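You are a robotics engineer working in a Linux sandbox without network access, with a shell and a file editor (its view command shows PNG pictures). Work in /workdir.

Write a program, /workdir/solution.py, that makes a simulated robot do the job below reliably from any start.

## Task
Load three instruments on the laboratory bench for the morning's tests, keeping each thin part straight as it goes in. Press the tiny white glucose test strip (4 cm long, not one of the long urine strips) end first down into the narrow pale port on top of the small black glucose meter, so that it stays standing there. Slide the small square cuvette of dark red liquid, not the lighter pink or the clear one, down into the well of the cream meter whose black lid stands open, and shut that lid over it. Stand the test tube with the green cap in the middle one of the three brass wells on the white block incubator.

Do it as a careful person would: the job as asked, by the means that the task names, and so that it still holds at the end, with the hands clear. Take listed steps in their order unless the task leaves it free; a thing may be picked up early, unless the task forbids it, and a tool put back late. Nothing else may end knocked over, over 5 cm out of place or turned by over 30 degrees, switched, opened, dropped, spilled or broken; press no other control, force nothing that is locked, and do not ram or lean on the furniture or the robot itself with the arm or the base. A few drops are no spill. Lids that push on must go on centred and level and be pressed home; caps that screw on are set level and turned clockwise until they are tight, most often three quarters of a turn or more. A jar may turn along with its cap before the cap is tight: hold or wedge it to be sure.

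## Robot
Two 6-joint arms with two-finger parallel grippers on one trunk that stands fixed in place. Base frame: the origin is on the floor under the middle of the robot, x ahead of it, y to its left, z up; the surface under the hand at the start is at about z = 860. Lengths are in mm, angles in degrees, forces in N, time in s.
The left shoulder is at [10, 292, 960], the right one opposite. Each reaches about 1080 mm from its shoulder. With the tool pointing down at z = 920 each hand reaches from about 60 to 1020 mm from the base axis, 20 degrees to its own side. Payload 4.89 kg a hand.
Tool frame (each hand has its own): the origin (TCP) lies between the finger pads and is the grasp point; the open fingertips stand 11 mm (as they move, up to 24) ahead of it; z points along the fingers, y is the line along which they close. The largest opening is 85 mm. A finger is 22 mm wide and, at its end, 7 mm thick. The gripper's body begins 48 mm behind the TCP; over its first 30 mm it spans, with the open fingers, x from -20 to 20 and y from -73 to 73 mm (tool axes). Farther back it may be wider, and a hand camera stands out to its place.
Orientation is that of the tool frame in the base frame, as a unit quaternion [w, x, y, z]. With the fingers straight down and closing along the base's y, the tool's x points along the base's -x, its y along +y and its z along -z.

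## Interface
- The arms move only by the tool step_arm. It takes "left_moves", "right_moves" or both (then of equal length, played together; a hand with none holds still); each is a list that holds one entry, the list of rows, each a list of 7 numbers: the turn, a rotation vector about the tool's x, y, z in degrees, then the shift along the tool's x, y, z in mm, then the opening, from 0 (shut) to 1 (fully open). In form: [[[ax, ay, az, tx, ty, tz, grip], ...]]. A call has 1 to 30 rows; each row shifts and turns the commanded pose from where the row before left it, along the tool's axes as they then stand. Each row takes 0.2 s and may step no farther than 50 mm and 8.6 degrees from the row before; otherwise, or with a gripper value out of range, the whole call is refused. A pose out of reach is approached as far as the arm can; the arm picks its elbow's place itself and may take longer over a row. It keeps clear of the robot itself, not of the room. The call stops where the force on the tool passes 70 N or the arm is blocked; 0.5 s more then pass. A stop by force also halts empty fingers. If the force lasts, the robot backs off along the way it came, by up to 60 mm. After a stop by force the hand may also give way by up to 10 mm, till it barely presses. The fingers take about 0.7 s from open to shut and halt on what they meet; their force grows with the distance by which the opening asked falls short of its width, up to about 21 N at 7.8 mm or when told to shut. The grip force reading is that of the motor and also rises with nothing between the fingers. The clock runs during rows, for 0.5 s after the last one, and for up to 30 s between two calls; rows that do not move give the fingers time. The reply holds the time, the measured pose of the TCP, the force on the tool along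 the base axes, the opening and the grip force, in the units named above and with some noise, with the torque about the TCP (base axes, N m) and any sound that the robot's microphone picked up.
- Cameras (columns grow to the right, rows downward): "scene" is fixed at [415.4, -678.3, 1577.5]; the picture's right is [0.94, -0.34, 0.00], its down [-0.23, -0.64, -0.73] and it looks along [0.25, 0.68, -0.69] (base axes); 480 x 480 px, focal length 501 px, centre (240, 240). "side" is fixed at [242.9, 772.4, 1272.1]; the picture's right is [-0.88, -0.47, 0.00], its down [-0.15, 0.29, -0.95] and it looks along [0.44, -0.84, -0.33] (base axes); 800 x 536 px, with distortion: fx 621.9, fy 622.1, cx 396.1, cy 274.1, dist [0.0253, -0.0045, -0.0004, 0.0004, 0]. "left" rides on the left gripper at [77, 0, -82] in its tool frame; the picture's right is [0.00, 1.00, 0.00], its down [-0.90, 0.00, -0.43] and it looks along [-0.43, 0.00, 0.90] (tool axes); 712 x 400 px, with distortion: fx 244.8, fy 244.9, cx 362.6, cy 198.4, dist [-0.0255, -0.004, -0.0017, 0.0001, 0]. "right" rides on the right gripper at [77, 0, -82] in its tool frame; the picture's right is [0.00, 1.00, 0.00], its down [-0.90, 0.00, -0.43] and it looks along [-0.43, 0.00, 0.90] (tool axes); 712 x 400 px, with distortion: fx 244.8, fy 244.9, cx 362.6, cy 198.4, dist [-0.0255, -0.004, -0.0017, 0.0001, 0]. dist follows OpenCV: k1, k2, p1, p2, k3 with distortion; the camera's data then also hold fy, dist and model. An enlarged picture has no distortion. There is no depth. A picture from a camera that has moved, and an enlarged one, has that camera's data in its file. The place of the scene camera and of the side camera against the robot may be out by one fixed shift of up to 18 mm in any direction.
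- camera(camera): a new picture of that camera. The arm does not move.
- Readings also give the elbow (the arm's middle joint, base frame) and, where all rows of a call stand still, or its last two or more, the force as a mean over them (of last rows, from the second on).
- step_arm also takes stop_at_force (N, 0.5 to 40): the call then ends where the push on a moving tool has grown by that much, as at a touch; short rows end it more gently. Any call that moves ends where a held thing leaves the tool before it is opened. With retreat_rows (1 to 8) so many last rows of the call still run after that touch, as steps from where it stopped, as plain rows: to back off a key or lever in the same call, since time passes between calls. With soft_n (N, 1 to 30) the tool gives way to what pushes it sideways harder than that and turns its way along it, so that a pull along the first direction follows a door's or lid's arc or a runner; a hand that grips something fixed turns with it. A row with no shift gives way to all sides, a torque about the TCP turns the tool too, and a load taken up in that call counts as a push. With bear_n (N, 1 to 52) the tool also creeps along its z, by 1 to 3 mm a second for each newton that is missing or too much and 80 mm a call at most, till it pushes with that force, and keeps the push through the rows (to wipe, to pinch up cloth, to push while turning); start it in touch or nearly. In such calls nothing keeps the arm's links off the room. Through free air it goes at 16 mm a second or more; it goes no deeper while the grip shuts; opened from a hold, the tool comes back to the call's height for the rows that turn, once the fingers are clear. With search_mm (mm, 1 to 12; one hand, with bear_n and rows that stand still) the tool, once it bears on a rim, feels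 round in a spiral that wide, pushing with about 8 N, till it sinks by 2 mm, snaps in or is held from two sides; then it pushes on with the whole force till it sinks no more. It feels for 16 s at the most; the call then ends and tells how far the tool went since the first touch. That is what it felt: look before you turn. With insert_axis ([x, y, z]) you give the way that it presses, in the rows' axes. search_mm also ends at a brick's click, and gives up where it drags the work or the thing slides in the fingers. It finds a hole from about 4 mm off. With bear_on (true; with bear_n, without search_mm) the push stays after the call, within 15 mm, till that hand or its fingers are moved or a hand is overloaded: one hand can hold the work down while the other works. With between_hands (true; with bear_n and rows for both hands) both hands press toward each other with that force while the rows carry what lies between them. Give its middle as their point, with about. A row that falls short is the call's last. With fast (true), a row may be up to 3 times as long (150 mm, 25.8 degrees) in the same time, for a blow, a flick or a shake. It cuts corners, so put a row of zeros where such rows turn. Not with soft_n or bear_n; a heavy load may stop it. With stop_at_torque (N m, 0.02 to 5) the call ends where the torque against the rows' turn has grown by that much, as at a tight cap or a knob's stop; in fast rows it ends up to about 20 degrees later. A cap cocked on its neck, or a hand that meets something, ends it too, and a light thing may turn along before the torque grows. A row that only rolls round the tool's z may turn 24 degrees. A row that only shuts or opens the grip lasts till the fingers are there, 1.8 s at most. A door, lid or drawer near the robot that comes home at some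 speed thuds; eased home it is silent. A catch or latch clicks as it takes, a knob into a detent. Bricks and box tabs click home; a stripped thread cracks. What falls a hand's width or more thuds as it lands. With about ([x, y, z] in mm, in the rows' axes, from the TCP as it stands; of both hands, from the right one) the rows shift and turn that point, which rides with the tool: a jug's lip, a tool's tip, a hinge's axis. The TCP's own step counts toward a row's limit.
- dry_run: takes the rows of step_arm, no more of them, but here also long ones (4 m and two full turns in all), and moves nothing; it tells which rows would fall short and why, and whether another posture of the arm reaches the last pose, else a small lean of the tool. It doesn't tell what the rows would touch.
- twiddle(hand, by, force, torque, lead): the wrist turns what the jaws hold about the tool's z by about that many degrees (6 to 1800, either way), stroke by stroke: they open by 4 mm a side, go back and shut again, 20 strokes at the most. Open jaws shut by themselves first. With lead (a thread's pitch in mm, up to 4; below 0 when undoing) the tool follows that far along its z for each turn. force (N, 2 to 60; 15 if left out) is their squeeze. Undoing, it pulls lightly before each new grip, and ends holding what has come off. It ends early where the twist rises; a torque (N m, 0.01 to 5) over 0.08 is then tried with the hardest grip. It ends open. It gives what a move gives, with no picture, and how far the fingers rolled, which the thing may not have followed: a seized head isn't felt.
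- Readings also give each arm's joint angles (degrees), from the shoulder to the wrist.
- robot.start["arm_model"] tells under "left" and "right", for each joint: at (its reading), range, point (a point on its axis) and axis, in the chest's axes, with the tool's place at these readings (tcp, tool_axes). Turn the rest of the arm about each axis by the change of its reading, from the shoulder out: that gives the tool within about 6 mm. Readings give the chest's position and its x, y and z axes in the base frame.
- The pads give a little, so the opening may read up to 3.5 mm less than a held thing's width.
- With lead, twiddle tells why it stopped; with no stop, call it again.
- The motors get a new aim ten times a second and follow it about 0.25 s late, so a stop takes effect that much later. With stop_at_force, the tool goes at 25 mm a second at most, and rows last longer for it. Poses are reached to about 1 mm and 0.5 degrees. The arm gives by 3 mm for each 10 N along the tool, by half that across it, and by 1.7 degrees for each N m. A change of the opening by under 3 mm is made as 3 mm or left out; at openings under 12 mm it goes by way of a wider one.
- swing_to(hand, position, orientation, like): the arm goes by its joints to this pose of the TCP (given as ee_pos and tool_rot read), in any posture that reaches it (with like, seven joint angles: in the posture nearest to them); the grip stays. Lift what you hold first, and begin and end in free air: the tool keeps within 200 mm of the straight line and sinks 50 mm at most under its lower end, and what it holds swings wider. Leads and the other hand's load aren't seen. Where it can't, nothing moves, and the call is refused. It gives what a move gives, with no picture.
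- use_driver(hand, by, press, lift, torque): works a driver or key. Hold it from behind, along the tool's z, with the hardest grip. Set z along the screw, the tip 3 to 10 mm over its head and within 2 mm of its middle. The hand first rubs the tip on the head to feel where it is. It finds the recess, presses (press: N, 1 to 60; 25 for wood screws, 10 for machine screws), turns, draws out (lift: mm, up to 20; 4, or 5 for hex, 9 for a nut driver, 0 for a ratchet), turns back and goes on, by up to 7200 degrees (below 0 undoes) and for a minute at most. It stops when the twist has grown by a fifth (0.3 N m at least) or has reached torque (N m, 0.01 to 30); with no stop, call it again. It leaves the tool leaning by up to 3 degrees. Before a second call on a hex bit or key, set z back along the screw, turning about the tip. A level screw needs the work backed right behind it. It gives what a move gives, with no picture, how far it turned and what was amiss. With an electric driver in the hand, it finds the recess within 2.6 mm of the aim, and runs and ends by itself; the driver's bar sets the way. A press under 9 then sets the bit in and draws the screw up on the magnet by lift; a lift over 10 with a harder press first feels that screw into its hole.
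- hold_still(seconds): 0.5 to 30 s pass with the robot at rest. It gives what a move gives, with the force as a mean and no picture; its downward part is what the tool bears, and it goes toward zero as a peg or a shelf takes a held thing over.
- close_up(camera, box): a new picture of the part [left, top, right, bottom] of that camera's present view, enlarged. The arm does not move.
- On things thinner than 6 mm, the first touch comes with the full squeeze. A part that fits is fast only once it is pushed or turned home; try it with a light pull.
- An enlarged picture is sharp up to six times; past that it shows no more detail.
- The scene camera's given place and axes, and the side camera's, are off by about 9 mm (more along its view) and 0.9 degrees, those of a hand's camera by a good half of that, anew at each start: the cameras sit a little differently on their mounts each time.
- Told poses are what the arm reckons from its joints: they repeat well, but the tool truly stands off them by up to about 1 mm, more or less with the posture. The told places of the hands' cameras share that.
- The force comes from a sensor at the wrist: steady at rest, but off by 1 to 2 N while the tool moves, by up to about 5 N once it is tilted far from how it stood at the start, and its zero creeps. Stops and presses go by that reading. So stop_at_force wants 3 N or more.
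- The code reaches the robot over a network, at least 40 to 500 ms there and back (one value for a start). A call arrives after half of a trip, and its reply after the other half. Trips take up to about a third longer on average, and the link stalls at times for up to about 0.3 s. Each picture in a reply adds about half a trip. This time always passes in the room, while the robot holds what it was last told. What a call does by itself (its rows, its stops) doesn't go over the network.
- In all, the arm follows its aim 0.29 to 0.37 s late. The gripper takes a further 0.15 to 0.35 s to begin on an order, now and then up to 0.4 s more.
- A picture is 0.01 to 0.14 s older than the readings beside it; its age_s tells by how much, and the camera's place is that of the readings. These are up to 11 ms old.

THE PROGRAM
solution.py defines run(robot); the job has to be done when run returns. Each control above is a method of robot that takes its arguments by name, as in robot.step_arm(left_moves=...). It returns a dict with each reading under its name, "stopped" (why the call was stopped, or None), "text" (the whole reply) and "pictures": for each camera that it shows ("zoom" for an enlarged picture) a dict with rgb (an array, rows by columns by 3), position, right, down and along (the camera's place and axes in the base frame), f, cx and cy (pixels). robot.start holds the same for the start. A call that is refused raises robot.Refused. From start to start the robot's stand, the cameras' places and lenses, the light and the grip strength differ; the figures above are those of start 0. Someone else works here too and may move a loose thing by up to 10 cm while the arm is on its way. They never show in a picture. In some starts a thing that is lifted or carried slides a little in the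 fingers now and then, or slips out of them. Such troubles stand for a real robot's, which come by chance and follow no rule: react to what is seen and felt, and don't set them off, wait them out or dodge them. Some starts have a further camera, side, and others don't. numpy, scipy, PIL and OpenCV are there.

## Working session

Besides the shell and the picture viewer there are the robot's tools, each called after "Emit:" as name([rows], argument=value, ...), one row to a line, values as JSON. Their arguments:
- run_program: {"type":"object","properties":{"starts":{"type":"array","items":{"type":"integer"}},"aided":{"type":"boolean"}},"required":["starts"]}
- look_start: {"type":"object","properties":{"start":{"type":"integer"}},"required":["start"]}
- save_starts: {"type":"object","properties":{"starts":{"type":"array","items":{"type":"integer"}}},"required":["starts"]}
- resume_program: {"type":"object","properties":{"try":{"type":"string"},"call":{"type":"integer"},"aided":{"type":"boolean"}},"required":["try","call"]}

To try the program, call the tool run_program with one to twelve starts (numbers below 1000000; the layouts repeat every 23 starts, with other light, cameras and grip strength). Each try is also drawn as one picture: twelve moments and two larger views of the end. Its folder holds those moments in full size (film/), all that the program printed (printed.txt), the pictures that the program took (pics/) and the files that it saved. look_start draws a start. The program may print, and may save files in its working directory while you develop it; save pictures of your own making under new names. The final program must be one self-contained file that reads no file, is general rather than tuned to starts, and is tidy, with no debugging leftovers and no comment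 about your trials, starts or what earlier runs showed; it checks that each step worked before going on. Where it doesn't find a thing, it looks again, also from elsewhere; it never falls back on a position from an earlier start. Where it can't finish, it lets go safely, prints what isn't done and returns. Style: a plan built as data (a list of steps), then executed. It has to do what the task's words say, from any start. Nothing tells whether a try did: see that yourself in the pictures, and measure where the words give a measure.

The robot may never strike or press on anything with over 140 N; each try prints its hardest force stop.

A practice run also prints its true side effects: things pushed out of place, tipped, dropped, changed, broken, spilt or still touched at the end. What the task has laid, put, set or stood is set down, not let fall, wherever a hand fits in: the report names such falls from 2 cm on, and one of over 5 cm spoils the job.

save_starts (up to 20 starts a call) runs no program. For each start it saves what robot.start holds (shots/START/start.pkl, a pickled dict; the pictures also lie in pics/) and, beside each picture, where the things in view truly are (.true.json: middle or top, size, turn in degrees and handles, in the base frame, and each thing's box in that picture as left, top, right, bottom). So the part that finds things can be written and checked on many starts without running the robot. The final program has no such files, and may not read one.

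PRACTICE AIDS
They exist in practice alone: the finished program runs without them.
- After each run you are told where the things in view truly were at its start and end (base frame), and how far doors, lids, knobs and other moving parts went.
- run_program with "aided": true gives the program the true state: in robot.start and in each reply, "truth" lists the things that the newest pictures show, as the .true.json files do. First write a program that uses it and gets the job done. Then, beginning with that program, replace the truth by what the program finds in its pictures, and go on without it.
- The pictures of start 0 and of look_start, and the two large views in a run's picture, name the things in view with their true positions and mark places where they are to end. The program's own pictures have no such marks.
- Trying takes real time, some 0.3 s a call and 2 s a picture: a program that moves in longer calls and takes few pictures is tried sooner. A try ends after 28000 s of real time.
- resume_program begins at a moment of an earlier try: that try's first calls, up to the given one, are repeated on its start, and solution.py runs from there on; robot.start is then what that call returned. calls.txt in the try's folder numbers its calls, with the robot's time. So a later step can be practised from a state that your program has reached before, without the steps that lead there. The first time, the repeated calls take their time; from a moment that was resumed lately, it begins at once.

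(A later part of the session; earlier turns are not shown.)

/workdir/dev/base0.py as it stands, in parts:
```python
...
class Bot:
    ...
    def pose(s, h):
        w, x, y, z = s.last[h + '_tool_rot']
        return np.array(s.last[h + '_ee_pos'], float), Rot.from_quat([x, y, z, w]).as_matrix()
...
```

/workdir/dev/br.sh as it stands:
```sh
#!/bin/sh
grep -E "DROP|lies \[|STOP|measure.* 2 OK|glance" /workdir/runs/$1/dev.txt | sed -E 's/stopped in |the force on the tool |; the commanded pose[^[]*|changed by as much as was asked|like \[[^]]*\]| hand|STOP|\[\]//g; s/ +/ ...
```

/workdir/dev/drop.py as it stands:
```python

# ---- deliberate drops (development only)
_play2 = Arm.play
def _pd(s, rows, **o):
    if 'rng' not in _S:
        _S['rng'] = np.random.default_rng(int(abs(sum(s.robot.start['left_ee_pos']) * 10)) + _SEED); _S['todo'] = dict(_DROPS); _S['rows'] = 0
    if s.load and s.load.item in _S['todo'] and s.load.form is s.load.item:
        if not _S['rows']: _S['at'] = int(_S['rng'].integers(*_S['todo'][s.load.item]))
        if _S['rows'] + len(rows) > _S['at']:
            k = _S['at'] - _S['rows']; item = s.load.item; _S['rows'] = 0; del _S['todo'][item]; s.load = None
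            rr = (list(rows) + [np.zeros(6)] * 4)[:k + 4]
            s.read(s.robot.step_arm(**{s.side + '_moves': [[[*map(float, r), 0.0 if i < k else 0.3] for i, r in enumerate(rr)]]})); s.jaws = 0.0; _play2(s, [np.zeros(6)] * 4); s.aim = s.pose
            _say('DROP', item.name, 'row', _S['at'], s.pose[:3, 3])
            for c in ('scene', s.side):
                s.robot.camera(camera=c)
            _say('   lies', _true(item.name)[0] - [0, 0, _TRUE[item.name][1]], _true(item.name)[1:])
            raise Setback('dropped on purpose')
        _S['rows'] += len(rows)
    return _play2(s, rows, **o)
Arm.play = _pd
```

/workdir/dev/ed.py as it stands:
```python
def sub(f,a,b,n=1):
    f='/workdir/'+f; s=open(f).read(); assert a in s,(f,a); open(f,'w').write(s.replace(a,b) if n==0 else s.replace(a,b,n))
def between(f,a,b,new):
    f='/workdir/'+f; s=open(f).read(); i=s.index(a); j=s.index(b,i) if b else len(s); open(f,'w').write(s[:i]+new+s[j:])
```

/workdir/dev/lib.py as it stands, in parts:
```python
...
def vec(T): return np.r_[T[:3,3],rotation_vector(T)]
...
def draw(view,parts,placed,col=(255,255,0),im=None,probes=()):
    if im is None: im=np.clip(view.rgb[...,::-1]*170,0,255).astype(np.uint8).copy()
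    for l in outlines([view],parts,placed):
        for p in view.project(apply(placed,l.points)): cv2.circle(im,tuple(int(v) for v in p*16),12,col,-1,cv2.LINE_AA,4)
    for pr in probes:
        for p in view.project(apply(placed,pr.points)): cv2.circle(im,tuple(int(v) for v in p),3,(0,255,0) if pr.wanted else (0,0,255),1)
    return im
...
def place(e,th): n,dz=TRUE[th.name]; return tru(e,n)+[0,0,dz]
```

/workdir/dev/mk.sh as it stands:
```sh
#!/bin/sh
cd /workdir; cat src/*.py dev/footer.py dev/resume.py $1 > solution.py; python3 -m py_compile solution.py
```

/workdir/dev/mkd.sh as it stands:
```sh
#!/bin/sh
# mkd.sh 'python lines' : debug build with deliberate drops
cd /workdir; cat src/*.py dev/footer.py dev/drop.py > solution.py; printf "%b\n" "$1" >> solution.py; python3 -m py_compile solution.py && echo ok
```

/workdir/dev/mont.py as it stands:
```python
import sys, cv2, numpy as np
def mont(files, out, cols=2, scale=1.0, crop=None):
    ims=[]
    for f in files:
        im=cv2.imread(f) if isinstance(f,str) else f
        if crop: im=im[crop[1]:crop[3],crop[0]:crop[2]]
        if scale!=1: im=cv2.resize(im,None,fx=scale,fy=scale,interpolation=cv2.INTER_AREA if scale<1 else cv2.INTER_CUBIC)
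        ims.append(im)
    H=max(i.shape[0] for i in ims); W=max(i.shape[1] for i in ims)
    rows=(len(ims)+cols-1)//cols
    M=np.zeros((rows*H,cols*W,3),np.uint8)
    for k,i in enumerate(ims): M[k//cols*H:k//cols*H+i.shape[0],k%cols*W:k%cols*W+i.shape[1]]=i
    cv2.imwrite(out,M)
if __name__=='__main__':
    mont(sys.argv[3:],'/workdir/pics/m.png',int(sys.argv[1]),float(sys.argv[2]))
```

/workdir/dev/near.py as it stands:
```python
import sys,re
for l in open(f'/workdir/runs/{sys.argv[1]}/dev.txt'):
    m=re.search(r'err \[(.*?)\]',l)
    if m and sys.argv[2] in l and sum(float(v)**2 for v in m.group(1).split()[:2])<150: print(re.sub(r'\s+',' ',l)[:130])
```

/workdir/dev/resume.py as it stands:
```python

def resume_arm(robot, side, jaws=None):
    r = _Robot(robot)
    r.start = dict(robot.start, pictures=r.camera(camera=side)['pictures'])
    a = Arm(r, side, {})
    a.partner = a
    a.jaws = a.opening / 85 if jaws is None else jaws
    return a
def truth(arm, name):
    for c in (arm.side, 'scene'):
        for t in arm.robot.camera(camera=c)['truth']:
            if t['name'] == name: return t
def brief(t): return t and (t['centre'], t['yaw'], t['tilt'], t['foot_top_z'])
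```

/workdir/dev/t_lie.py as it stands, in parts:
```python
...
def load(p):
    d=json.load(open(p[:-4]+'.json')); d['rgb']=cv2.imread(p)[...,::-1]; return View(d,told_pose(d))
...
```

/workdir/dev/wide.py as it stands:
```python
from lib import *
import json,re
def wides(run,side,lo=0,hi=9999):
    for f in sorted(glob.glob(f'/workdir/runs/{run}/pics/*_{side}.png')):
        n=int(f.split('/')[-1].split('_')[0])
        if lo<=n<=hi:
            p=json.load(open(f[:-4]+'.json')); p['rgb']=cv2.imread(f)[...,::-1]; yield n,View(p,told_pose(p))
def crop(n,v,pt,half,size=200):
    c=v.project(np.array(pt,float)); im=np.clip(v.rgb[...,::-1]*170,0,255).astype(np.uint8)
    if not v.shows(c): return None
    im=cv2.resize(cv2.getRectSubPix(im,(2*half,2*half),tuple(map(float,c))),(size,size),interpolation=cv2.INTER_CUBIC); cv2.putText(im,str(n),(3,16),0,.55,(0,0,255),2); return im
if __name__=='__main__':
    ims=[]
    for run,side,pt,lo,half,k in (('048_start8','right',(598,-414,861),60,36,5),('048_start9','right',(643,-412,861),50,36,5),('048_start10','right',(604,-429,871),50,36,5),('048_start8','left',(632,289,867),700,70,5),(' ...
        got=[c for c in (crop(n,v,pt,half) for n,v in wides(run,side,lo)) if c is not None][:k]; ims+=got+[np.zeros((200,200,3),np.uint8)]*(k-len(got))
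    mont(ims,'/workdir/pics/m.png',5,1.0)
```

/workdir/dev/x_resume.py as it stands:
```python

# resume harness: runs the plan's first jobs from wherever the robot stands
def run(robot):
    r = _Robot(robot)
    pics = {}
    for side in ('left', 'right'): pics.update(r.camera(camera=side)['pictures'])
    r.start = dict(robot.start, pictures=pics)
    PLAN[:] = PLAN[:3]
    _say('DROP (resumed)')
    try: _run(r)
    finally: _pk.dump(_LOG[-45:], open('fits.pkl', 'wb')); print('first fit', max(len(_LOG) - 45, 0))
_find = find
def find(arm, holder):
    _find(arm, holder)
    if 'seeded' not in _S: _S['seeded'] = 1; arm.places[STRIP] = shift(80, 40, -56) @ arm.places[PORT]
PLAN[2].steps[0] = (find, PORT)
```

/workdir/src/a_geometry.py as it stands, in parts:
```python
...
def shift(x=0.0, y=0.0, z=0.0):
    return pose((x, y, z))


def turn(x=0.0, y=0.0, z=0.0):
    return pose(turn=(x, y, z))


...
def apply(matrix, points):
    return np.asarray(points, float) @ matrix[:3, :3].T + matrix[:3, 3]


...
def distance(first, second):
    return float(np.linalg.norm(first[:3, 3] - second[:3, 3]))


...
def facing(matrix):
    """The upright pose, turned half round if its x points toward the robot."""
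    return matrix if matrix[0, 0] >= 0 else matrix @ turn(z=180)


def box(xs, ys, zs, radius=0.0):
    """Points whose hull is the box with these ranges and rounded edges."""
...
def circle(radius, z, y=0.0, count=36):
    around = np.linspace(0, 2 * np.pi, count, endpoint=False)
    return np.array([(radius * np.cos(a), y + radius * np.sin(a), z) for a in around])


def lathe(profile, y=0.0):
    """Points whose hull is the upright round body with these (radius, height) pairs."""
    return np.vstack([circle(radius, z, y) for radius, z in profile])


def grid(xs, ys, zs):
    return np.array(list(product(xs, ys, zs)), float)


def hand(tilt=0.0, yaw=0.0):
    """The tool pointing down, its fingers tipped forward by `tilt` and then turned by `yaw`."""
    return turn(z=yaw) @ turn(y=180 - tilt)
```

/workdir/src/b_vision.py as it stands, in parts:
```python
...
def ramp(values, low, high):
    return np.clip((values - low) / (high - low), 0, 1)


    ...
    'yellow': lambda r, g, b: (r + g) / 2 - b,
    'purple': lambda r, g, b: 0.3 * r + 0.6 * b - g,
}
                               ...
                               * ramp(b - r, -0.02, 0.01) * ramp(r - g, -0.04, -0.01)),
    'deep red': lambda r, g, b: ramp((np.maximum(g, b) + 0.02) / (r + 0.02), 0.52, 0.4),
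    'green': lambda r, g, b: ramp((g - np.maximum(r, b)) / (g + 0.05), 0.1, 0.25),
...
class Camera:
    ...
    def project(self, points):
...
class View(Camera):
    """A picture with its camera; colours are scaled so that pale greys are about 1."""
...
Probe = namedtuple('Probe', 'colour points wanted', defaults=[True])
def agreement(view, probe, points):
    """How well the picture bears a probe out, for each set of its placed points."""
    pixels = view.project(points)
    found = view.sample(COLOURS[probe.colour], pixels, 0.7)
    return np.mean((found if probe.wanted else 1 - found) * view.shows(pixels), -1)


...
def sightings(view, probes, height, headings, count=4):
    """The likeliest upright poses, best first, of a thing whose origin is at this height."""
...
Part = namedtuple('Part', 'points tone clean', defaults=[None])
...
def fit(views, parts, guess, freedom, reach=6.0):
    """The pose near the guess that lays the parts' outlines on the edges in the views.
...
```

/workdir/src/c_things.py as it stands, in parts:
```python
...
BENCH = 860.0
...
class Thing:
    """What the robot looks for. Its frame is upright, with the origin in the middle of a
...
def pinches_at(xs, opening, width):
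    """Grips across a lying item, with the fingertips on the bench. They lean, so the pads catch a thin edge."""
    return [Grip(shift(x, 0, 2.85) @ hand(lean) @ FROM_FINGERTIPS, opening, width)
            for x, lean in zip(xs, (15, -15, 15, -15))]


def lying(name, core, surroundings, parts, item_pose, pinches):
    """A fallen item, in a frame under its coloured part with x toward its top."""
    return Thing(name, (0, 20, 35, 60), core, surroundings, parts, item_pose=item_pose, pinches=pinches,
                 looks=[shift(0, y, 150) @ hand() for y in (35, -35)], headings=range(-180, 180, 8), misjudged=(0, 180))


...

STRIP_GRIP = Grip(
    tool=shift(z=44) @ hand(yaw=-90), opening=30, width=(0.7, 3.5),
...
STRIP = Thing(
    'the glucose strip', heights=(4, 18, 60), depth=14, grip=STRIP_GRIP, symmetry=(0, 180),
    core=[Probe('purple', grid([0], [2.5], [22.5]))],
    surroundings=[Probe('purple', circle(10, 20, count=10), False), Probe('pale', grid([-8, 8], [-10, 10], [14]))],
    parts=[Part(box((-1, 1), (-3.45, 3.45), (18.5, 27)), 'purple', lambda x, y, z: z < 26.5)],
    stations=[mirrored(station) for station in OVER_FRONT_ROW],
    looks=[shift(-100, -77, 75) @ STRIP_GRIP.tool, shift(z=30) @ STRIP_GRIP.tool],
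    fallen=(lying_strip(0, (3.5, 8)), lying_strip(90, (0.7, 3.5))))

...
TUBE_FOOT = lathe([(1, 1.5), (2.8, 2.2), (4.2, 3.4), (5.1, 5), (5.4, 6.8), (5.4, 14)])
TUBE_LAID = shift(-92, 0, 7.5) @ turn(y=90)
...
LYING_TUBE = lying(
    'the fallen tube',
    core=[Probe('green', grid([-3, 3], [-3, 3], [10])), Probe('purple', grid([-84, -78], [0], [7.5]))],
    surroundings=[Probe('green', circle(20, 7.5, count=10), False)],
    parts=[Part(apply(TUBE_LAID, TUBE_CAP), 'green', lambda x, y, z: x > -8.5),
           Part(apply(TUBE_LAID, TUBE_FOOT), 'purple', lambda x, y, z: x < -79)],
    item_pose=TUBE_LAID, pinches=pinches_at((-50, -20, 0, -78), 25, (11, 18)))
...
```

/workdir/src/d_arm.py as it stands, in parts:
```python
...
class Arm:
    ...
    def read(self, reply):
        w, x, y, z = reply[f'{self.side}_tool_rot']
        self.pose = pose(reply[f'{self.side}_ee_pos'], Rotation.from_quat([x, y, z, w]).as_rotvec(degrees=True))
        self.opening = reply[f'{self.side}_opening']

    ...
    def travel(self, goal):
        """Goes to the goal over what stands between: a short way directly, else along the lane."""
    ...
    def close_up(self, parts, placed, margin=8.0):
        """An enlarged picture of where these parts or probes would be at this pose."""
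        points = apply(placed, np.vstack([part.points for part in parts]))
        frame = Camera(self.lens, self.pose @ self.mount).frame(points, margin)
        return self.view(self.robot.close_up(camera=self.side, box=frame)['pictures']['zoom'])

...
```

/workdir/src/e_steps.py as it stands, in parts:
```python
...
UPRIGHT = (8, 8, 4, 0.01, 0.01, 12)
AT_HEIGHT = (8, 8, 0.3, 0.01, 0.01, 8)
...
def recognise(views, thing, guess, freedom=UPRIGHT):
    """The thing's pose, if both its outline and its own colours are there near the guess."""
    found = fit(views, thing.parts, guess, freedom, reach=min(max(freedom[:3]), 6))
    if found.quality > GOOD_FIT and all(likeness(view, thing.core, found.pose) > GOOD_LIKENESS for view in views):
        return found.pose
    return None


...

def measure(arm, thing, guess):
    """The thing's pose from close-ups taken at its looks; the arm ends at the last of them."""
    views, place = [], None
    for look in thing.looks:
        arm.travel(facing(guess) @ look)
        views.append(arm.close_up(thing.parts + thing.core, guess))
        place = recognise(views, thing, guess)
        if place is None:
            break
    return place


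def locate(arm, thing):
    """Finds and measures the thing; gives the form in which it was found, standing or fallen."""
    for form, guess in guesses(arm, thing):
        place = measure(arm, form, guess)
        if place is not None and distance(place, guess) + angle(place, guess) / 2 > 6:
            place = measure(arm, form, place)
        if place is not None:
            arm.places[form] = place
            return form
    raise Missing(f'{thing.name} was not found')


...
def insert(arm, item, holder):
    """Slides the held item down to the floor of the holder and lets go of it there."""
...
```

View /workdir/pics/m.png

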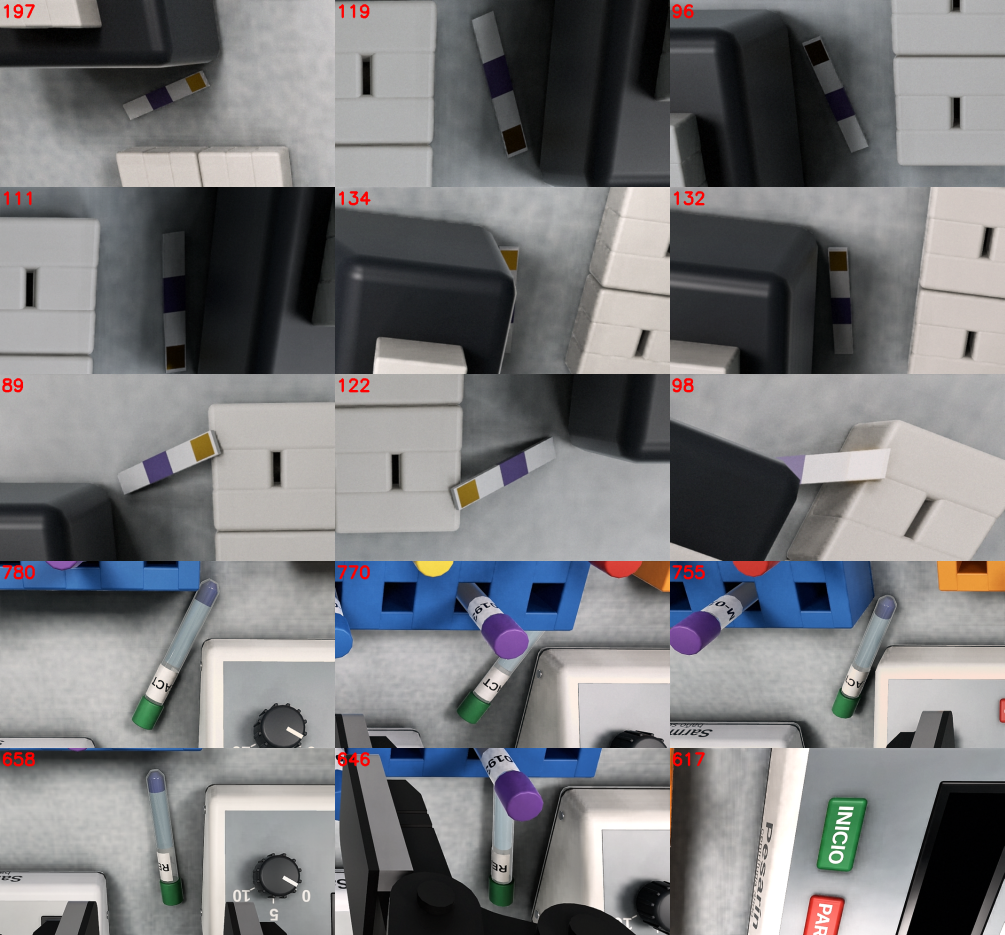

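```bash
cd /workdir; cat > /tmp/e7.py <<'EOF'
import sys; sys.path.insert(0,'dev')
from ed import *
b='src/b_vision.py'; c='src/c_things.py'; e='src/e_steps.py'
s=open(c).read()
i=s.index('def lying(name'); j=s.index('STRIP_GRIP = ')
s=s[:i]+'''def lying(name, heights=(0, 20, 35, 60), **details):
    """A fallen item, in a frame under its coloured part with x toward its top."""
    return Thing(name, heights, looks=[shift(x, 0, 150) @ hand() for x in (-15, 45)],
                 headings=range(-180, 180, 8), misjudged=(0, 180), **details)


def lying_strip(pinched_at, on_edge=False, slope=0, **details):
    """The strip on a face or on an edge, or propped up so that it slopes down toward its top."""
    band_height = (3.45 if on_edge else 0.9) + max(end * np.sin(np.radians(slope)) for end in (-23, 17))
    item_pose = shift(z=band_height) @ turn(y=90 + slope) @ turn(z=90 * on_edge) @ shift(z=-23)

    def part(tone, *ranges):
        return Part(apply(item_pose, box(*ranges)), tone)

    band = part('purple', (-0.9, 0.9), (-3.45, 3.45), (18.3, 27.7))
    contact = part('yellow', (-0.9, 0.9), (-3, 3), (1, 8))
    white_edge = [part('light', (-0.8, 0.8), (3.45, 3.45), zs) for zs in ((0, 18), (28, 40))]
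    return lying(
        'the fallen strip',
        core=[Probe('purple', grid([0], [0], [band_height]))],
        surroundings=[Probe('brass', apply(item_pose, grid([0], [0], [4.5]))),
                      Probe('purple', circle(11, band_height, count=10), False)],
        parts=[band, *white_edge] if on_edge else [band, contact],
        item_pose=item_pose, pinches=pinches_at(pinched_at, 14, (0.7, 3.5) if on_edge else (3.5, 8)), **details)


'''+s[j:]
open(c,'w').write(s)
sub(c,"fallen=(lying_strip(0, (3.5, 8)), lying_strip(90, (0.7, 3.5))))","""fallen=(lying_strip((-8, 2)), lying_strip((-8, 2), on_edge=True),
            lying_strip((2, 9), slope=28, heights=(0,)), lying_strip((-6, -13), slope=-28, heights=(0,))))""")
sub(c,"Probe('purple', grid([-84, -78], [0], [7.5]))]","Probe('bluish', grid([-72, -62, -52], [0], [7.5]))]")
sub(c,"Part(apply(TUBE_LAID, TUBE_FOOT), 'purple', lambda x, y, z: x < -79)]","Part(apply(TUBE_LAID, lathe([(5.4, 7), (5.4, 56)])), 'blue', lambda x, y, z: abs(y) > 5)]")
sub(b,"    'purple': lambda r, g, b: 0.3","    'blue': lambda r, g, b: b - r,\n    'purple': lambda r, g, b: 0.3")
sub(b,"    'deep red':","    'bluish': lambda r, g, b: ramp((b - r) / (b + 0.1), 0.04, 0.1) * ramp(r / (b + 0.01), 0.5, 0.6),\n    'deep red':")
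sub(e,"""        if place is not None:
            arm.places[form] = place""","""        if place is not None and place[2, 3] > BENCH - 5:
            arm.places[form] = place""")
EOF
python3 /tmp/e7.py; cd dev; cat > t_w4.py <<'EOF'
from wide import *
ims=[]
for run,side,pt,lo,hi,forms,d in (('048_start10','right',(604,-429,860),63,222,STRIP.fallen[2:],3),('045_start4','right',(603,-449,860),55,200,STRIP.fallen[2:],3),('048_start8','left',(632,289,860),722,811,[LYING_TUBE],42),('048_start9','left',(712,277,860),603,680,[LYING_TUBE],42),('048_start10','left',(716,216,860),740,930,[LYING_TUBE],42)):
    print(run); Z=list(wides(run,'zoom',lo,hi))
    for n,v in wides(run,side,lo,hi):
      for k,form in enumerate(forms):
        S=sightings(v,form.core+form.surroundings,860,form.headings)
        for g in S:
            if np.linalg.norm((g@shift(-d))[:2,3]-pt[:2])>25: continue
            C=[(np.linalg.norm(z.project(np.array(pt,float))-z.size/2),m,z) for m,z in Z if distance(z.place,v.place)<2]
            if not C or min(C)[0]>200: print('  ',n,k,'sighted, no zoom',len(S)); continue
            _,m,z=min(C); f=fit([z],form.parts,g,AT_HEIGHT); pr=form.core+form.surroundings
            print('  ',n,k,len(S),m,'q %.2f'%f.quality,np.round([agreement(z,p,apply(f.pose,p.points)) for p in pr],2),(f.pose@shift(-d))[:2,3]-pt[:2])
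EOF
python3 t_w4.py
```

```text
048_start10
   63 0 sighted, no zoom 1
   63 1 sighted, no zoom 1
   75 0 1 89 q 0.81 [1. 1. 1.] [-0.65 -0.17]
   75 1 1 89 q 0.64 [1. 1. 1.] [-1.09 -0.36]
   107 0 1 122 q 0.82 [1. 1. 1.] [-1.33 -1.32]
   107 1 1 122 q 0.68 [1. 1. 1.] [-1.35 -1.24]
   131 0 1 136 q 0.94 [1.   0.92 1.  ] [ 1.89 -1.04]
   182 0 1 191 q 0.90 [1. 1. 1.] [ 3.01 -7.96]
   222 0 sighted, no zoom 1
   222 1 sighted, no zoom 1
045_start4
048_start8
   722 0 3 731 q 0.45 [0.5  0.98 1.  ] [-5.42  1.16]
   745 0 2 755 q 0.97 [1.   0.64 1.  ] [ 1.75 -4.18]
   759 0 3 769 q 0.89 [1.   0.67 1.  ] [ 0.31 -9.61]
   773 0 2 780 q 0.98 [1.   0.88 1.  ] [ 2.73 -4.15]
   786 0 2 791 q 0.49 [0.5  0.77 1.  ] [ 2.63 -2.6 ]
   797 0 4 808 q 0.95 [1.   0.99 1.  ] [ 2.76 -7.31]
   811 0 sighted, no zoom 3
048_start9
   603 0 sighted, no zoom 1
   635 0 2 646 q 0.79 [1.   0.88 1.  ] [-12.66  -6.21]
   649 0 1 658 q 1.00 [1.   0.93 1.  ] [-11.1   -3.68]
   664 0 4 675 q 1.00 [1.   0.93 1.  ] [-10.04  -6.82]
048_start10
   886 0 1 888 q 0.98 [1.  0.3 1. ] [-4.42  0.65]
   898 0 4 900 q 0.98 [1.   0.33 1.  ] [-4.57  0.42]
```

```bash
cd /workdir/dev; cat > t_w5.py <<'EOF'
from wide import *
ims=[c for c in (crop(n,v,(603,-449,870),36) for n,v in wides('045_start4','right',55,260)) if c is not None][:4]
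n,z=next(wides('048_start10','zoom',888,888)); ims.append(crop(n,z,(716,216,867),200))
P=shift(712,216,860)@turn(z=13)@shift(42)
for x in range(-88,-30,6):
    r,g,b=z.rgb[tuple(np.round(z.project(apply(P,[x,0,7.5])))[::-1].astype(int))]; print(x,np.array([r,g,b]),round((b-r)/(b+.1),3))
mont(ims,'/workdir/pics/m.png',5,1.0)
EOF
python3 t_w5.py; grep "lies \[" ../runs/045_start4/dev.txt
```

```text
-88 [0.52 0.53 0.53] 0.016
-82 [0.49 0.5  0.51] 0.045
-76 [0.6  0.62 0.63] 0.041
-70 [0.66 0.67 0.69] 0.035
-64 [0.1  0.1  0.11] 0.063
-58 [0.88 0.96 0.98] 0.1
-52 [0.88 0.95 0.99] 0.099
-46 [0.86 0.94 0.98] 0.105
-40 [0.88 0.95 0.99] 0.104
-34 [0.93 0.92 0.92] -0.003
  84.0    lies [ 603. -449.  870.] (62, -90.0)
 596.2    lies [ 628. -123.  866.] (90, -72.0)
```

View /workdir/pics/m.png

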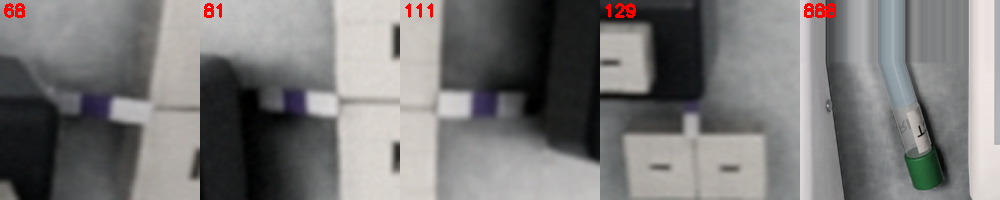

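```bash
cd /workdir; for s in 8 10; do grep -n camera runs/048_start$s/calls.txt | sed -n 3,4p; done; awk '$2>724 && $2<728' runs/048_start9/calls.txt;  awk '$2>613 && $2<617' runs/048_start8/calls.txt; dev/mk.sh dev/x_resume.py
```

```text
54:54 66.7 s camera
55:55 66.8 s camera
52:52 60.1 s camera
53:53 60.2 s camera
549 725.8 s step_arm
550 726.1 s camera
551 726.4 s camera
660 614.5 s step_arm
661 614.6 s camera
662 614.8 s camera
663 616.6 s step_arm
```

Emit:
resume_program(try="048_start10", call=53, aided=true)

```text
start 10: the program ran to its end; ended at 506 s after 605 calls; force stops 0; side effects: none; picture: runs/049_start10/film.png
truly, at the start (base frame, mm): glucose strip middle [640.0, -430.0, 884.0], turned -90.0 degrees; glucose meter strip port top [560.0, -470.0, 920.0], turned -90.0 degrees; sample cuvette middle [560.0, -110.0, 888.0], turned -90.0 degrees; haemoglobin meter cuvette well top [855.0, -130.0, 932.0], turned -90.0 degrees; haemoglobin meter lid middle [936.0, -130.0, 977.0], turned to 95.0 degrees (shut 0.0, open 95.0); reagent tube middle [550.0, 400.0, 915.0], turned -90.0 degrees; block incubator middle well top [855.0, 100.0, 948.0], turned -90.0 degrees; blood tube middle [530.0, 150.0, 915.0], turned -90.0 degrees; blood tube middle [530.0, 230.0, 915.0], turned -90.0 degrees; blood tube middle [570.0, 190.0, 915.0], turned -90.0 degrees; blood tube middle [570.0, 110.0, 915.0], turned -90.0 degrees; sample rack middle [550.0, 170.0, 885.0], turned -90.0 degrees; centrifuge timer dial middle [658.0, 294.0, 932.0], turned to 0.0 degrees (shut 0.0, open 120.0); spore test vial middle [550.0, 360.0, 899.0], turned -90.0 degrees; control cuvette middle [560.0, -150.0, 888.0], turned -90.0 degrees; sponge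 middle [550.0, -280.0, 876.0]
truly, at the end (base frame, mm): glucose strip middle [604.0, -429.0, 871.0], turned 108.0 degrees; glucose meter strip port top [560.0, -470.0, 920.0], turned -90.0 degrees; sample cuvette middle [560.0, -110.0, 888.0], turned -90.0 degrees; haemoglobin meter cuvette well top [855.0, -130.0, 932.0], turned -90.0 degrees; haemoglobin meter lid middle [936.0, -130.0, 977.0], turned to 95.0 degrees (shut 0.0, open 95.0); reagent tube middle [550.0, 400.0, 915.0], turned -90.0 degrees; block incubator middle well top [855.0, 100.0, 948.0], turned -90.0 degrees; glucose meter middle [545.0, -470.0, 897.0], turned -90.0 degrees; strip stand middle [639.0, -448.0, 869.0], turned -89.0 degrees; dropper cap middle [550.0, -560.0, 911.0], turned -90.0 degrees; label printer power switch middle [718.0, -416.0, 902.0], turned to -0.0 degrees (shut 0.0, open 24.0); label printer print key middle [750.0, -400.0, 937.0], slid to -0.0 (shut 0.0, open 2.0); control dropper middle [550.0, -560.0, 890.0], turned -90.0 degrees; urine strip reader power switch middle [746.0, -550.0, 944.0], turned to -0.0 degrees (shut 0.0, open 24.0); sponge middle [550.0, -280.0, 876.0]; label printer middle [804.0, -360.0, 897.0], turned -90.0 degrees
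truly, parts that move: haemoglobin meter lid turns from 0 (shut) to 95 (open) degrees: 95 at the start, 95 to 95 on the way, 95 at the end; centrifuge timer dial turns from 0 (shut) to 120 (open) degrees: 0 at the start, 0 to 0 on the way, 0 at the end; microscope photo key slides from 0 (shut) to 2 (open) mm: -0 at the start, -0 to -0 on the way, -0 at the end; label printer print key slides from 0 (shut) to 2 (open) mm: -0 at the start, -0 to -0 on the way, -0 at the end; label printer power switch turns from 0 (shut) to 24 (open) degrees: -0 at the start, -0 to -0 on the way, -0 at the end; urine strip reader power switch turns from 0 (shut) to 24 (open) degrees: -0 at the start, -0 to -0 on the way, -0 at the end; urine strip reader start key slides from 0 (shut) to 2 (open) mm: -0 at the start, -0 to -0 on the way, -0 at the end; label printer lid turns from 0 (shut) to 95 (open) degrees: -0 at the start, -0 to -0 on the way, -0 at the end
Setback: the glucose strip was not found.
Setback: the glucose strip was not found.
Not done: press the strip into the glucose meter (the glucose strip was not found).
first fit 135
```

Emit:
resume_program(try="048_start8", call=55, aided=true)

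```text
start 8: the program ran to its end; ended at 577 s after 370 calls; force stops 0; side effects: none; picture: runs/050_start8/film.png
truly, at the start (base frame, mm): glucose strip middle [640.0, -380.0, 884.0], turned -90.0 degrees; glucose meter strip port top [560.0, -420.0, 920.0], turned -90.0 degrees; sample cuvette middle [560.0, -60.0, 888.0], turned -90.0 degrees; haemoglobin meter cuvette well top [855.0, -80.0, 932.0], turned -90.0 degrees; haemoglobin meter lid middle [936.0, -80.0, 977.0], turned to 95.0 degrees (shut 0.0, open 95.0); reagent tube middle [550.0, 450.0, 915.0], turned -90.0 degrees; block incubator middle well top [855.0, 150.0, 948.0], turned -90.0 degrees; blood tube middle [570.0, 160.0, 915.0], turned -90.0 degrees; blood tube middle [530.0, 200.0, 915.0], turned -90.0 degrees; blood tube middle [570.0, 240.0, 915.0], turned -90.0 degrees; blood tube middle [530.0, 280.0, 915.0], turned -90.0 degrees; sample rack middle [550.0, 220.0, 885.0], turned -90.0 degrees; block incubator heat dial middle [718.0, 108.0, 919.0], turned to 0.0 degrees (shut 0.0, open 90.0); block incubator power switch middle [717.0, 205.0, 910.0], turned to -0.0 degrees (shut 0.0, open 24.0); sponge middle [550.0, -230.0, 876.0]; centrifuge timer dial middle [658.0, 344.0, 932.0], turned to 0.0 degrees (shut 0.0, open 120.0)
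truly, at the end (base frame, mm): glucose strip middle [555.0, -420.0, 940.0], turned 90.0 degrees; glucose meter strip port top [555.0, -420.0, 920.0], turned -90.0 degrees; sample cuvette middle [560.0, -60.0, 888.0], turned -90.0 degrees; haemoglobin meter cuvette well top [855.0, -80.0, 932.0], turned -90.0 degrees; haemoglobin meter lid middle [936.0, -80.0, 977.0], turned to 95.0 degrees (shut 0.0, open 95.0); reagent tube middle [550.0, 450.0, 915.0], turned -90.0 degrees; block incubator middle well top [855.0, 150.0, 948.0], turned -90.0 degrees; glucose meter middle [540.0, -420.0, 897.0], turned -90.0 degrees; dropper cap middle [550.0, -510.0, 911.0], turned -90.0 degrees; control dropper middle [550.0, -510.0, 890.0], turned -90.0 degrees; strip stand middle [662.0, -419.0, 869.0], turned -85.0 degrees; label printer power switch middle [718.0, -366.0, 902.0], turned to -0.0 degrees (shut 0.0, open 24.0); urine strip reader power switch middle [746.0, -500.0, 944.0], turned to -0.0 degrees (shut 0.0, open 24.0); label printer print key middle [750.0, -350.0, 937.0], slid to -0.0 (shut 0.0, open 2.0); sponge middle [550.0, -230.0, 876.0]; urine strip reader start key middle [747.0, -590.0, 944.0], slid to -0.0 (shut 0.0, open 2.0)
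truly, parts that move: haemoglobin meter lid turns from 0 (shut) to 95 (open) degrees: 95 at the start, 95 to 95 on the way, 95 at the end; block incubator heat dial turns from 0 (shut) to 90 (open) degrees: 0 at the start, 0 to 0 on the way, 0 at the end; block incubator power switch turns from 0 (shut) to 24 (open) degrees: -0 at the start, -0 to -0 on the way, -0 at the end; centrifuge timer dial turns from 0 (shut) to 120 (open) degrees: 0 at the start, 0 to 0 on the way, 0 at the end; label printer power switch turns from 0 (shut) to 24 (open) degrees: -0 at the start, -0 to -0 on the way, -0 at the end; label printer print key slides from 0 (shut) to 2 (open) mm: -0 at the start, -0 to -0 on the way, -0 at the end; urine strip reader power switch turns from 0 (shut) to 24 (open) degrees: -0 at the start, -0 to -0 on the way, -0 at the end; urine strip reader start key slides from 0 (shut) to 2 (open) mm: -0 at the start, -0 to -0 on the way, -0 at the end
Setback: there was no room for the fingers at the fallen strip.
Setback: there was no room for the fingers at the fallen strip.
Setback: the fingers did not close on the fallen strip.
Setback: the glucose strip slipped out of the fingers.
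All three instruments are loaded and the lid is shut.
first fit 38
```

```bash
cd /workdir; python3 dev/near.py 049_start10 "fallen strip" | grep -E "OK|measure" | head -24; dev/br.sh 050_start8 | sed -n 2,30p | grep -v glance
```

```text
 98.7 #10 spot fallen strip OK q 0.74 err [-0.42 -1.32 -0.76] yaw -157.2 
 117.1 #13 measure fallen strip 1 no q 0.40 like [1.] err [ 1.86 -0.12 -2.4 ] yaw -160.0 
 131.3 #21 spot fallen strip OK q 0.74 err [-0.17 -0.37 -0.77] yaw -157.5 
 145.1 #23 measure fallen strip 1 no q 0.45 like [1.] err [ 1.25 -0.51 -0.43] yaw -161.1 
 148.3 #28 spot fallen strip OK q 0.70 err [ 7.64 -0.89 -10.09] yaw -163.9 
 148.3 #29 spot fallen strip OK q 0.78 err [-3.89 0.3 9.9 ] yaw -164.0 
 148.3 #30 spot fallen strip OK q 0.94 err [-10.79 1.56 24.88] yaw -163.4 
 148.3 #32 spot fallen strip OK q 1.00 err [ 1.13 -0.68 -0.71] yaw -157.4 
 160.0 #33 measure fallen strip 1 no q 0.38 like [1.] err [ 1.33 -0.59 -0.49] yaw -161.1 
 162.4 #34 measure fallen strip 1 no q 0.33 like [1.] err [-8.17 -3.3 22.06] yaw -158.1 
 165.1 #35 measure fallen strip 1 no q 0.41 like [1.] err [ 4.54 0.54 -9.07] yaw -161.3 
 166.6 #36 measure fallen strip 1 no q 0.43 like [1.] err [-3.06 -1.69 9.16] yaw -160.3 
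 177.3 #50 spot fallen strip OK q 0.98 err [ 1.21 -0.93 -0.71] yaw -161.2 
 191.3 #51 measure fallen strip 1 no q 0.40 like [1.] err [ 1.48 -0.73 -0.39] yaw -160.9 
 200.1 #57 spot fallen strip OK q 0.66 err [ 1.09 -5.77 -10.12] yaw -173.4 
 200.1 #61 spot fallen strip OK q 0.92 err [ 0.45 -1.19 -0.73] yaw -158.1 
 213.2 #63 measure fallen strip 1 no q 0.40 like [1.] err [ 1.16 -0.43 -0.56] yaw -161.0 
 214.9 #64 measure fallen strip 1 no q 0.44 like [1.] err [ 4.83 -0.2 -8.54] yaw -162.8 
 218.2 #69 spot fallen strip OK q 0.79 err [ 1.76 2.73 -10.1 ] yaw -150.4 
 218.2 #70 spot fallen strip OK q 0.61 err [-1.08 -3.36 9.88] yaw -152.9 
 218.2 #75 spot fallen strip OK q 0.88 err [ 0.3 -0.43 -0.73] yaw -157.3 
 230.3 #76 measure fallen strip 1 no q 0.37 like [1.] err [ 1.08 -0.42 -0.44] yaw -160.4 
 231.8 #77 measure fallen strip 1 no q 0.33 like [1.] err [ 4.02 1.39 -8.27] yaw -155.9 
 243.9 #80 measure fallen strip 1 no q 0.37 like [1.] err [-2.27 -2.18 8.1 ] yaw -156.7 
 99.6 #2 measure meter's port 2 OK q 1.00 err [ 0.22 -0.37 0.59] yaw 0.0
 122.3 #10 measure fallen strip 2 OK q 0.98 err [ 0.66 -0.26 1.16] yaw -69.9
 130.2 call 63 row 7 (right): [594.5, -403.5, 947.1] [-0.5, -1.1, 1.3] 13.7 
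 138.1 call 67 row 7 (right): [603.2, -424.4, 940.4] [0.0, 0.9, 0.0] 13.7 
 154.9 call 74 row 10 (right): [607.1, -411.2, 886.3] [0.1, -0.7, 1.0] 0.0 
 192.7 #24 measure fallen strip 2 OK q 0.99 err [ 0.34 -0.58 1.7 ] yaw -69.7
 199.4 call 118 row 7 (right): [596.7, -405.0, 947.2] [-0.4, -0.6, 1.5] 14.1 
 207.6 call 122 row 8 (right): [604.8, -425.5, 936.6] [0.2, 0.2, -0.3] 14.1 
 224.3 call 129 row 11 (right): [609.2, -412.6, 886.2] [-0.5, -0.1, 1.1] 0.0 
 247.8 #27 measure fallen strip 2 OK q 1.00 err [0.97 0.51 2.28] yaw -69.7
 257.1 call 149 row 11 (right): [616.2, -426.8, 908.3] [-0.8, -0.8, -0.2] 14.1 
 269.7 call 154 row 10 (right): [623.5, -448.3, 887.1] [-0.4, 0.0, 0.8] 14.1 
 292.8 call 163 row 5 (right): [428.3, -60.3, 887.2] [0.3, 0.6, -0.3] 6.1 
 294.1 call 164 row 3 (right): [428.2, -60.4, 887.2] [0.2, 0.6, -0.5] 6.1 
 309.8 #29 measure fallen strip 2 OK q 1.00 err [ 0.22 -0.27 0.53] yaw -1.2
 322.2 call 178 row 8 (left): [406.4, -60.4, 886.2] [-0.6, 1.1, 1.8] 13.7 
 323.6 call 179 row 2 (left): the held thing left the tool[406.0, -60.5, 886.8] [-0.5, 1.0, 2.6] 0.0 
 389.2 #50 measure fallen strip 2 OK q 1.00 err [1.04 0.34 1.66] yaw 8.4
 401.3 #52 measure fallen strip 2 OK q 0.90 err [1.05 0.56 0.3 ] yaw 8.5
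 413.2 call 257 row 8 (left): [406.4, -73.9, 886.2] [-0.5, 0.9, 0.6] 14.1 
 425.0 call 262 row 13 (left): the held thing left the tool[435.1, -8.3, 1080.5] [-0.3, 0.2, 0.9] 0.0 ['heard: thud']
 477.8 #72 measure fallen strip 2 OK q 0.99 err [ 0.55 -0.34 0.72] yaw 126.8
 489.9 #74 measure fallen strip 2 OK q 0.90 err [ 0.78 -0.54 -0.69] yaw 126.8
 502.0 call 328 row 8 (left): [403.8, -11.1, 886.0] [0.2, 0.3, 0.9] 14.1 
```

```bash
cd /workdir/dev; python3 near.py 049_start10 "measure fallen strip" | tail -7; cat > t_l.py <<'EOF'
from lib import *
F=pickle.load(open('/workdir/runs/049_start10/fits.pkl','rb'))
form=STRIP.fallen[2]
for e in F:
    if e['freedom']==UPRIGHT and 'fallen' in e['tag'] and abs(e['guess'][2,3]-860)<2:
        v=View(*e['views'][0]); f=fit([v],form.parts,e['guess'],UPRIGHT); print(f.quality,vec(f.pose),vec(e['guess'])); im=draw(v,form.parts,f.pose)
mont([im],'/workdir/pics/m.png',1,1.0)
EOF
python3 t_l.py
```

```text
 397.9 #140 measure fallen strip 1 no q 0.35 like [1.] err [ 0.92 -0.34 -0.17] yaw -157.5 
 399.6 #141 measure fallen strip 1 no q 0.41 like [1.] err [ 4.66 0.09 -8.71] yaw -161.6 
 401.4 #142 measure fallen strip 1 no q 0.39 like [1.] err [ 2.17 -0.76 -2.14] yaw -167.6 
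 427.4 #156 measure fallen strip 1 no q 0.40 like [1.] err [ 1.06 -0.37 -0.57] yaw -161.1 
 429.0 #157 measure fallen strip 1 no q 0.36 like [1.] err [ 3.91 1.25 -8.09] yaw -156.3 
 430.6 #158 measure fallen strip 1 no q 0.53 like [1.] err [-1.23 -1.89 8.29] yaw -155.6 
 502.5 #179 measure fallen strip 1 no q 0.45 like [1.] err [ 1.37 -0.62 -0.72] yaw -161.0 
0.3516483516483517 [ 602.47 -430.35  860.54    0.      0.   -157.53] [ 602.11 -431.5   859.98    0.      0.   -158.04]
0.42391304347826086 [ 602.37 -430.6   860.6    -0.     -0.   -160.39] [ 602.02 -435.45  859.99   -0.      0.   -173.22]
0.2826086956521739 [ 603.03 -431.43  860.03   -0.      0.   -175.07] [ 602.67 -429.88  859.99    0.     -0.    171.  ]
0.3956043956043956 [ 602.56 -430.23  860.14   -0.     -0.   -161.07] [ 601.94 -430.59  859.98   -0.     -0.   -157.02]
0.33695652173913043 [ 602.74 -430.35  860.06    0.      0.   -156.98] [ 603.15 -427.9   860.      0.      0.   -150.41]
0.44565217391304346 [ 602.87 -430.48  860.     -0.     -0.   -160.96] [ 603.02 -430.65  860.01   -0.     -0.   -161.31]
```

View /workdir/pics/m.png

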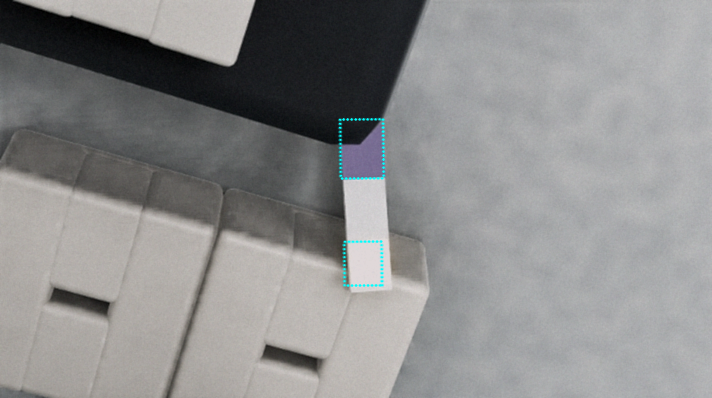

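```bash
cd /workdir; cat > /tmp/e8.py <<'EOF'
import sys; sys.path.insert(0,'dev')
from ed import *
c='src/c_things.py'; e='src/e_steps.py'
sub(c,'''    return Thing(name, heights, looks=[shift(x, 0, 150) @ hand() for x in (-15, 45)],
                 headings=range(-180, 180, 8), misjudged=(0, 180), **details)''','''    looks = [shift(x, y, 150) @ hand() for x, y in ((0, 35), (45, 20), (45, -20), (0, -35))]
    return Thing(name, heights, looks=looks, headings=range(-180, 180, 8), misjudged=(0, 180), **details)''')
s=open(e).read()
i=s.index('def measure(arm'); j=s.index('def locate(')
s=s[:i]+'''def measure(arm, thing, guess):
    """The thing's pose from close-ups at its looks, two of which must show it; the arm ends at the last look."""
    views, place, spare = [], None, len(thing.looks) - 2
    for look in thing.looks:
        arm.travel(facing(guess) @ look)
        view = arm.close_up(thing.parts + thing.core, guess)
        found = recognise(views + [view], thing, guess)
        if found is not None:
            views, place = views + [view], found
        elif spare:
            spare -= 1
        else:
            return None
    return place


'''+s[j:]
open(e,'w').write(s)
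EOF
python3 /tmp/e8.py; dev/mk.sh dev/x_resume.py
```

```text
(no output)
```

Emit:
resume_program(try="048_start10", call=53, aided=true)

```text
start 10: the program ran to its end; ended at 276 s after 167 calls; force stops 0; side effects: none; picture: runs/051_start10/film.png
truly, at the start (base frame, mm): glucose strip middle [640.0, -430.0, 884.0], turned -90.0 degrees; glucose meter strip port top [560.0, -470.0, 920.0], turned -90.0 degrees; sample cuvette middle [560.0, -110.0, 888.0], turned -90.0 degrees; haemoglobin meter cuvette well top [855.0, -130.0, 932.0], turned -90.0 degrees; haemoglobin meter lid middle [936.0, -130.0, 977.0], turned to 95.0 degrees (shut 0.0, open 95.0); reagent tube middle [550.0, 400.0, 915.0], turned -90.0 degrees; block incubator middle well top [855.0, 100.0, 948.0], turned -90.0 degrees; blood tube middle [530.0, 150.0, 915.0], turned -90.0 degrees; blood tube middle [530.0, 230.0, 915.0], turned -90.0 degrees; blood tube middle [570.0, 190.0, 915.0], turned -90.0 degrees; blood tube middle [570.0, 110.0, 915.0], turned -90.0 degrees; sample rack middle [550.0, 170.0, 885.0], turned -90.0 degrees; centrifuge timer dial middle [658.0, 294.0, 932.0], turned to 0.0 degrees (shut 0.0, open 120.0); spore test vial middle [550.0, 360.0, 899.0], turned -90.0 degrees; control cuvette middle [560.0, -150.0, 888.0], turned -90.0 degrees; sponge middle [550.0, -280.0, 876.0]
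truly, at the end (base frame, mm): glucose strip middle [560.0, -471.0, 940.0], turned 90.0 degrees; glucose meter strip port top [560.0, -470.0, 920.0], turned -90.0 degrees; sample cuvette middle [560.0, -110.0, 888.0], turned -90.0 degrees; haemoglobin meter cuvette well top [855.0, -130.0, 932.0], turned -90.0 degrees; haemoglobin meter lid middle [936.0, -130.0, 977.0], turned to 95.0 degrees (shut 0.0, open 95.0); reagent tube middle [550.0, 400.0, 915.0], turned -90.0 degrees; block incubator middle well top [855.0, 100.0, 948.0], turned -90.0 degrees; glucose meter middle [545.0, -470.0, 897.0], turned -90.0 degrees; dropper cap middle [550.0, -560.0, 911.0], turned -90.0 degrees; control dropper middle [550.0, -560.0, 890.0], turned -90.0 degrees; strip stand middle [639.0, -448.0, 869.0], turned -89.0 degrees; label printer power switch middle [718.0, -416.0, 902.0], turned to -0.0 degrees (shut 0.0, open 24.0); urine strip reader power switch middle [746.0, -550.0, 944.0], turned to -0.0 degrees (shut 0.0, open 24.0); label printer print key middle [750.0, -400.0, 937.0], slid to -0.0 (shut 0.0, open 2.0); sponge middle [550.0, -280.0, 876.0]; urine strip reader start key middle [747.0, -640.0, 944.0], slid to -0.0 (shut 0.0, open 2.0)
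truly, parts that move: haemoglobin meter lid turns from 0 (shut) to 95 (open) degrees: 95 at the start, 95 to 95 on the way, 95 at the end; centrifuge timer dial turns from 0 (shut) to 120 (open) degrees: 0 at the start, 0 to 0 on the way, 0 at the end; label printer power switch turns from 0 (shut) to 24 (open) degrees: -0 at the start, -0 to -0 on the way, -0 at the end; label printer print key slides from 0 (shut) to 2 (open) mm: -0 at the start, -0 to -0 on the way, -0 at the end; urine strip reader power switch turns from 0 (shut) to 24 (open) degrees: -0 at the start, -0 to -0 on the way, -0 at the end; label printer lid turns from 0 (shut) to 95 (open) degrees: -0 at the start, -0 to -0 on the way, -0 at the end; centrifuge power switch turns from 0 (shut) to 24 (open) degrees: -0 at the start, -0 to -0 on the way, -0 at the end; urine strip reader start key slides from 0 (shut) to 2 (open) mm: -0 at the start, -0 to -0 on the way, -0 at the end
All three instruments are loaded and the lid is shut.
first fit 0
```

```bash
cd /workdir; cp -r src dev/src_v4; dev/mkd.sh '_SEED=2; _DROPS={TUBE:(10,17)}; PLAN[:]=PLAN[:2]+PLAN[5:]'
```

```text
ok
```

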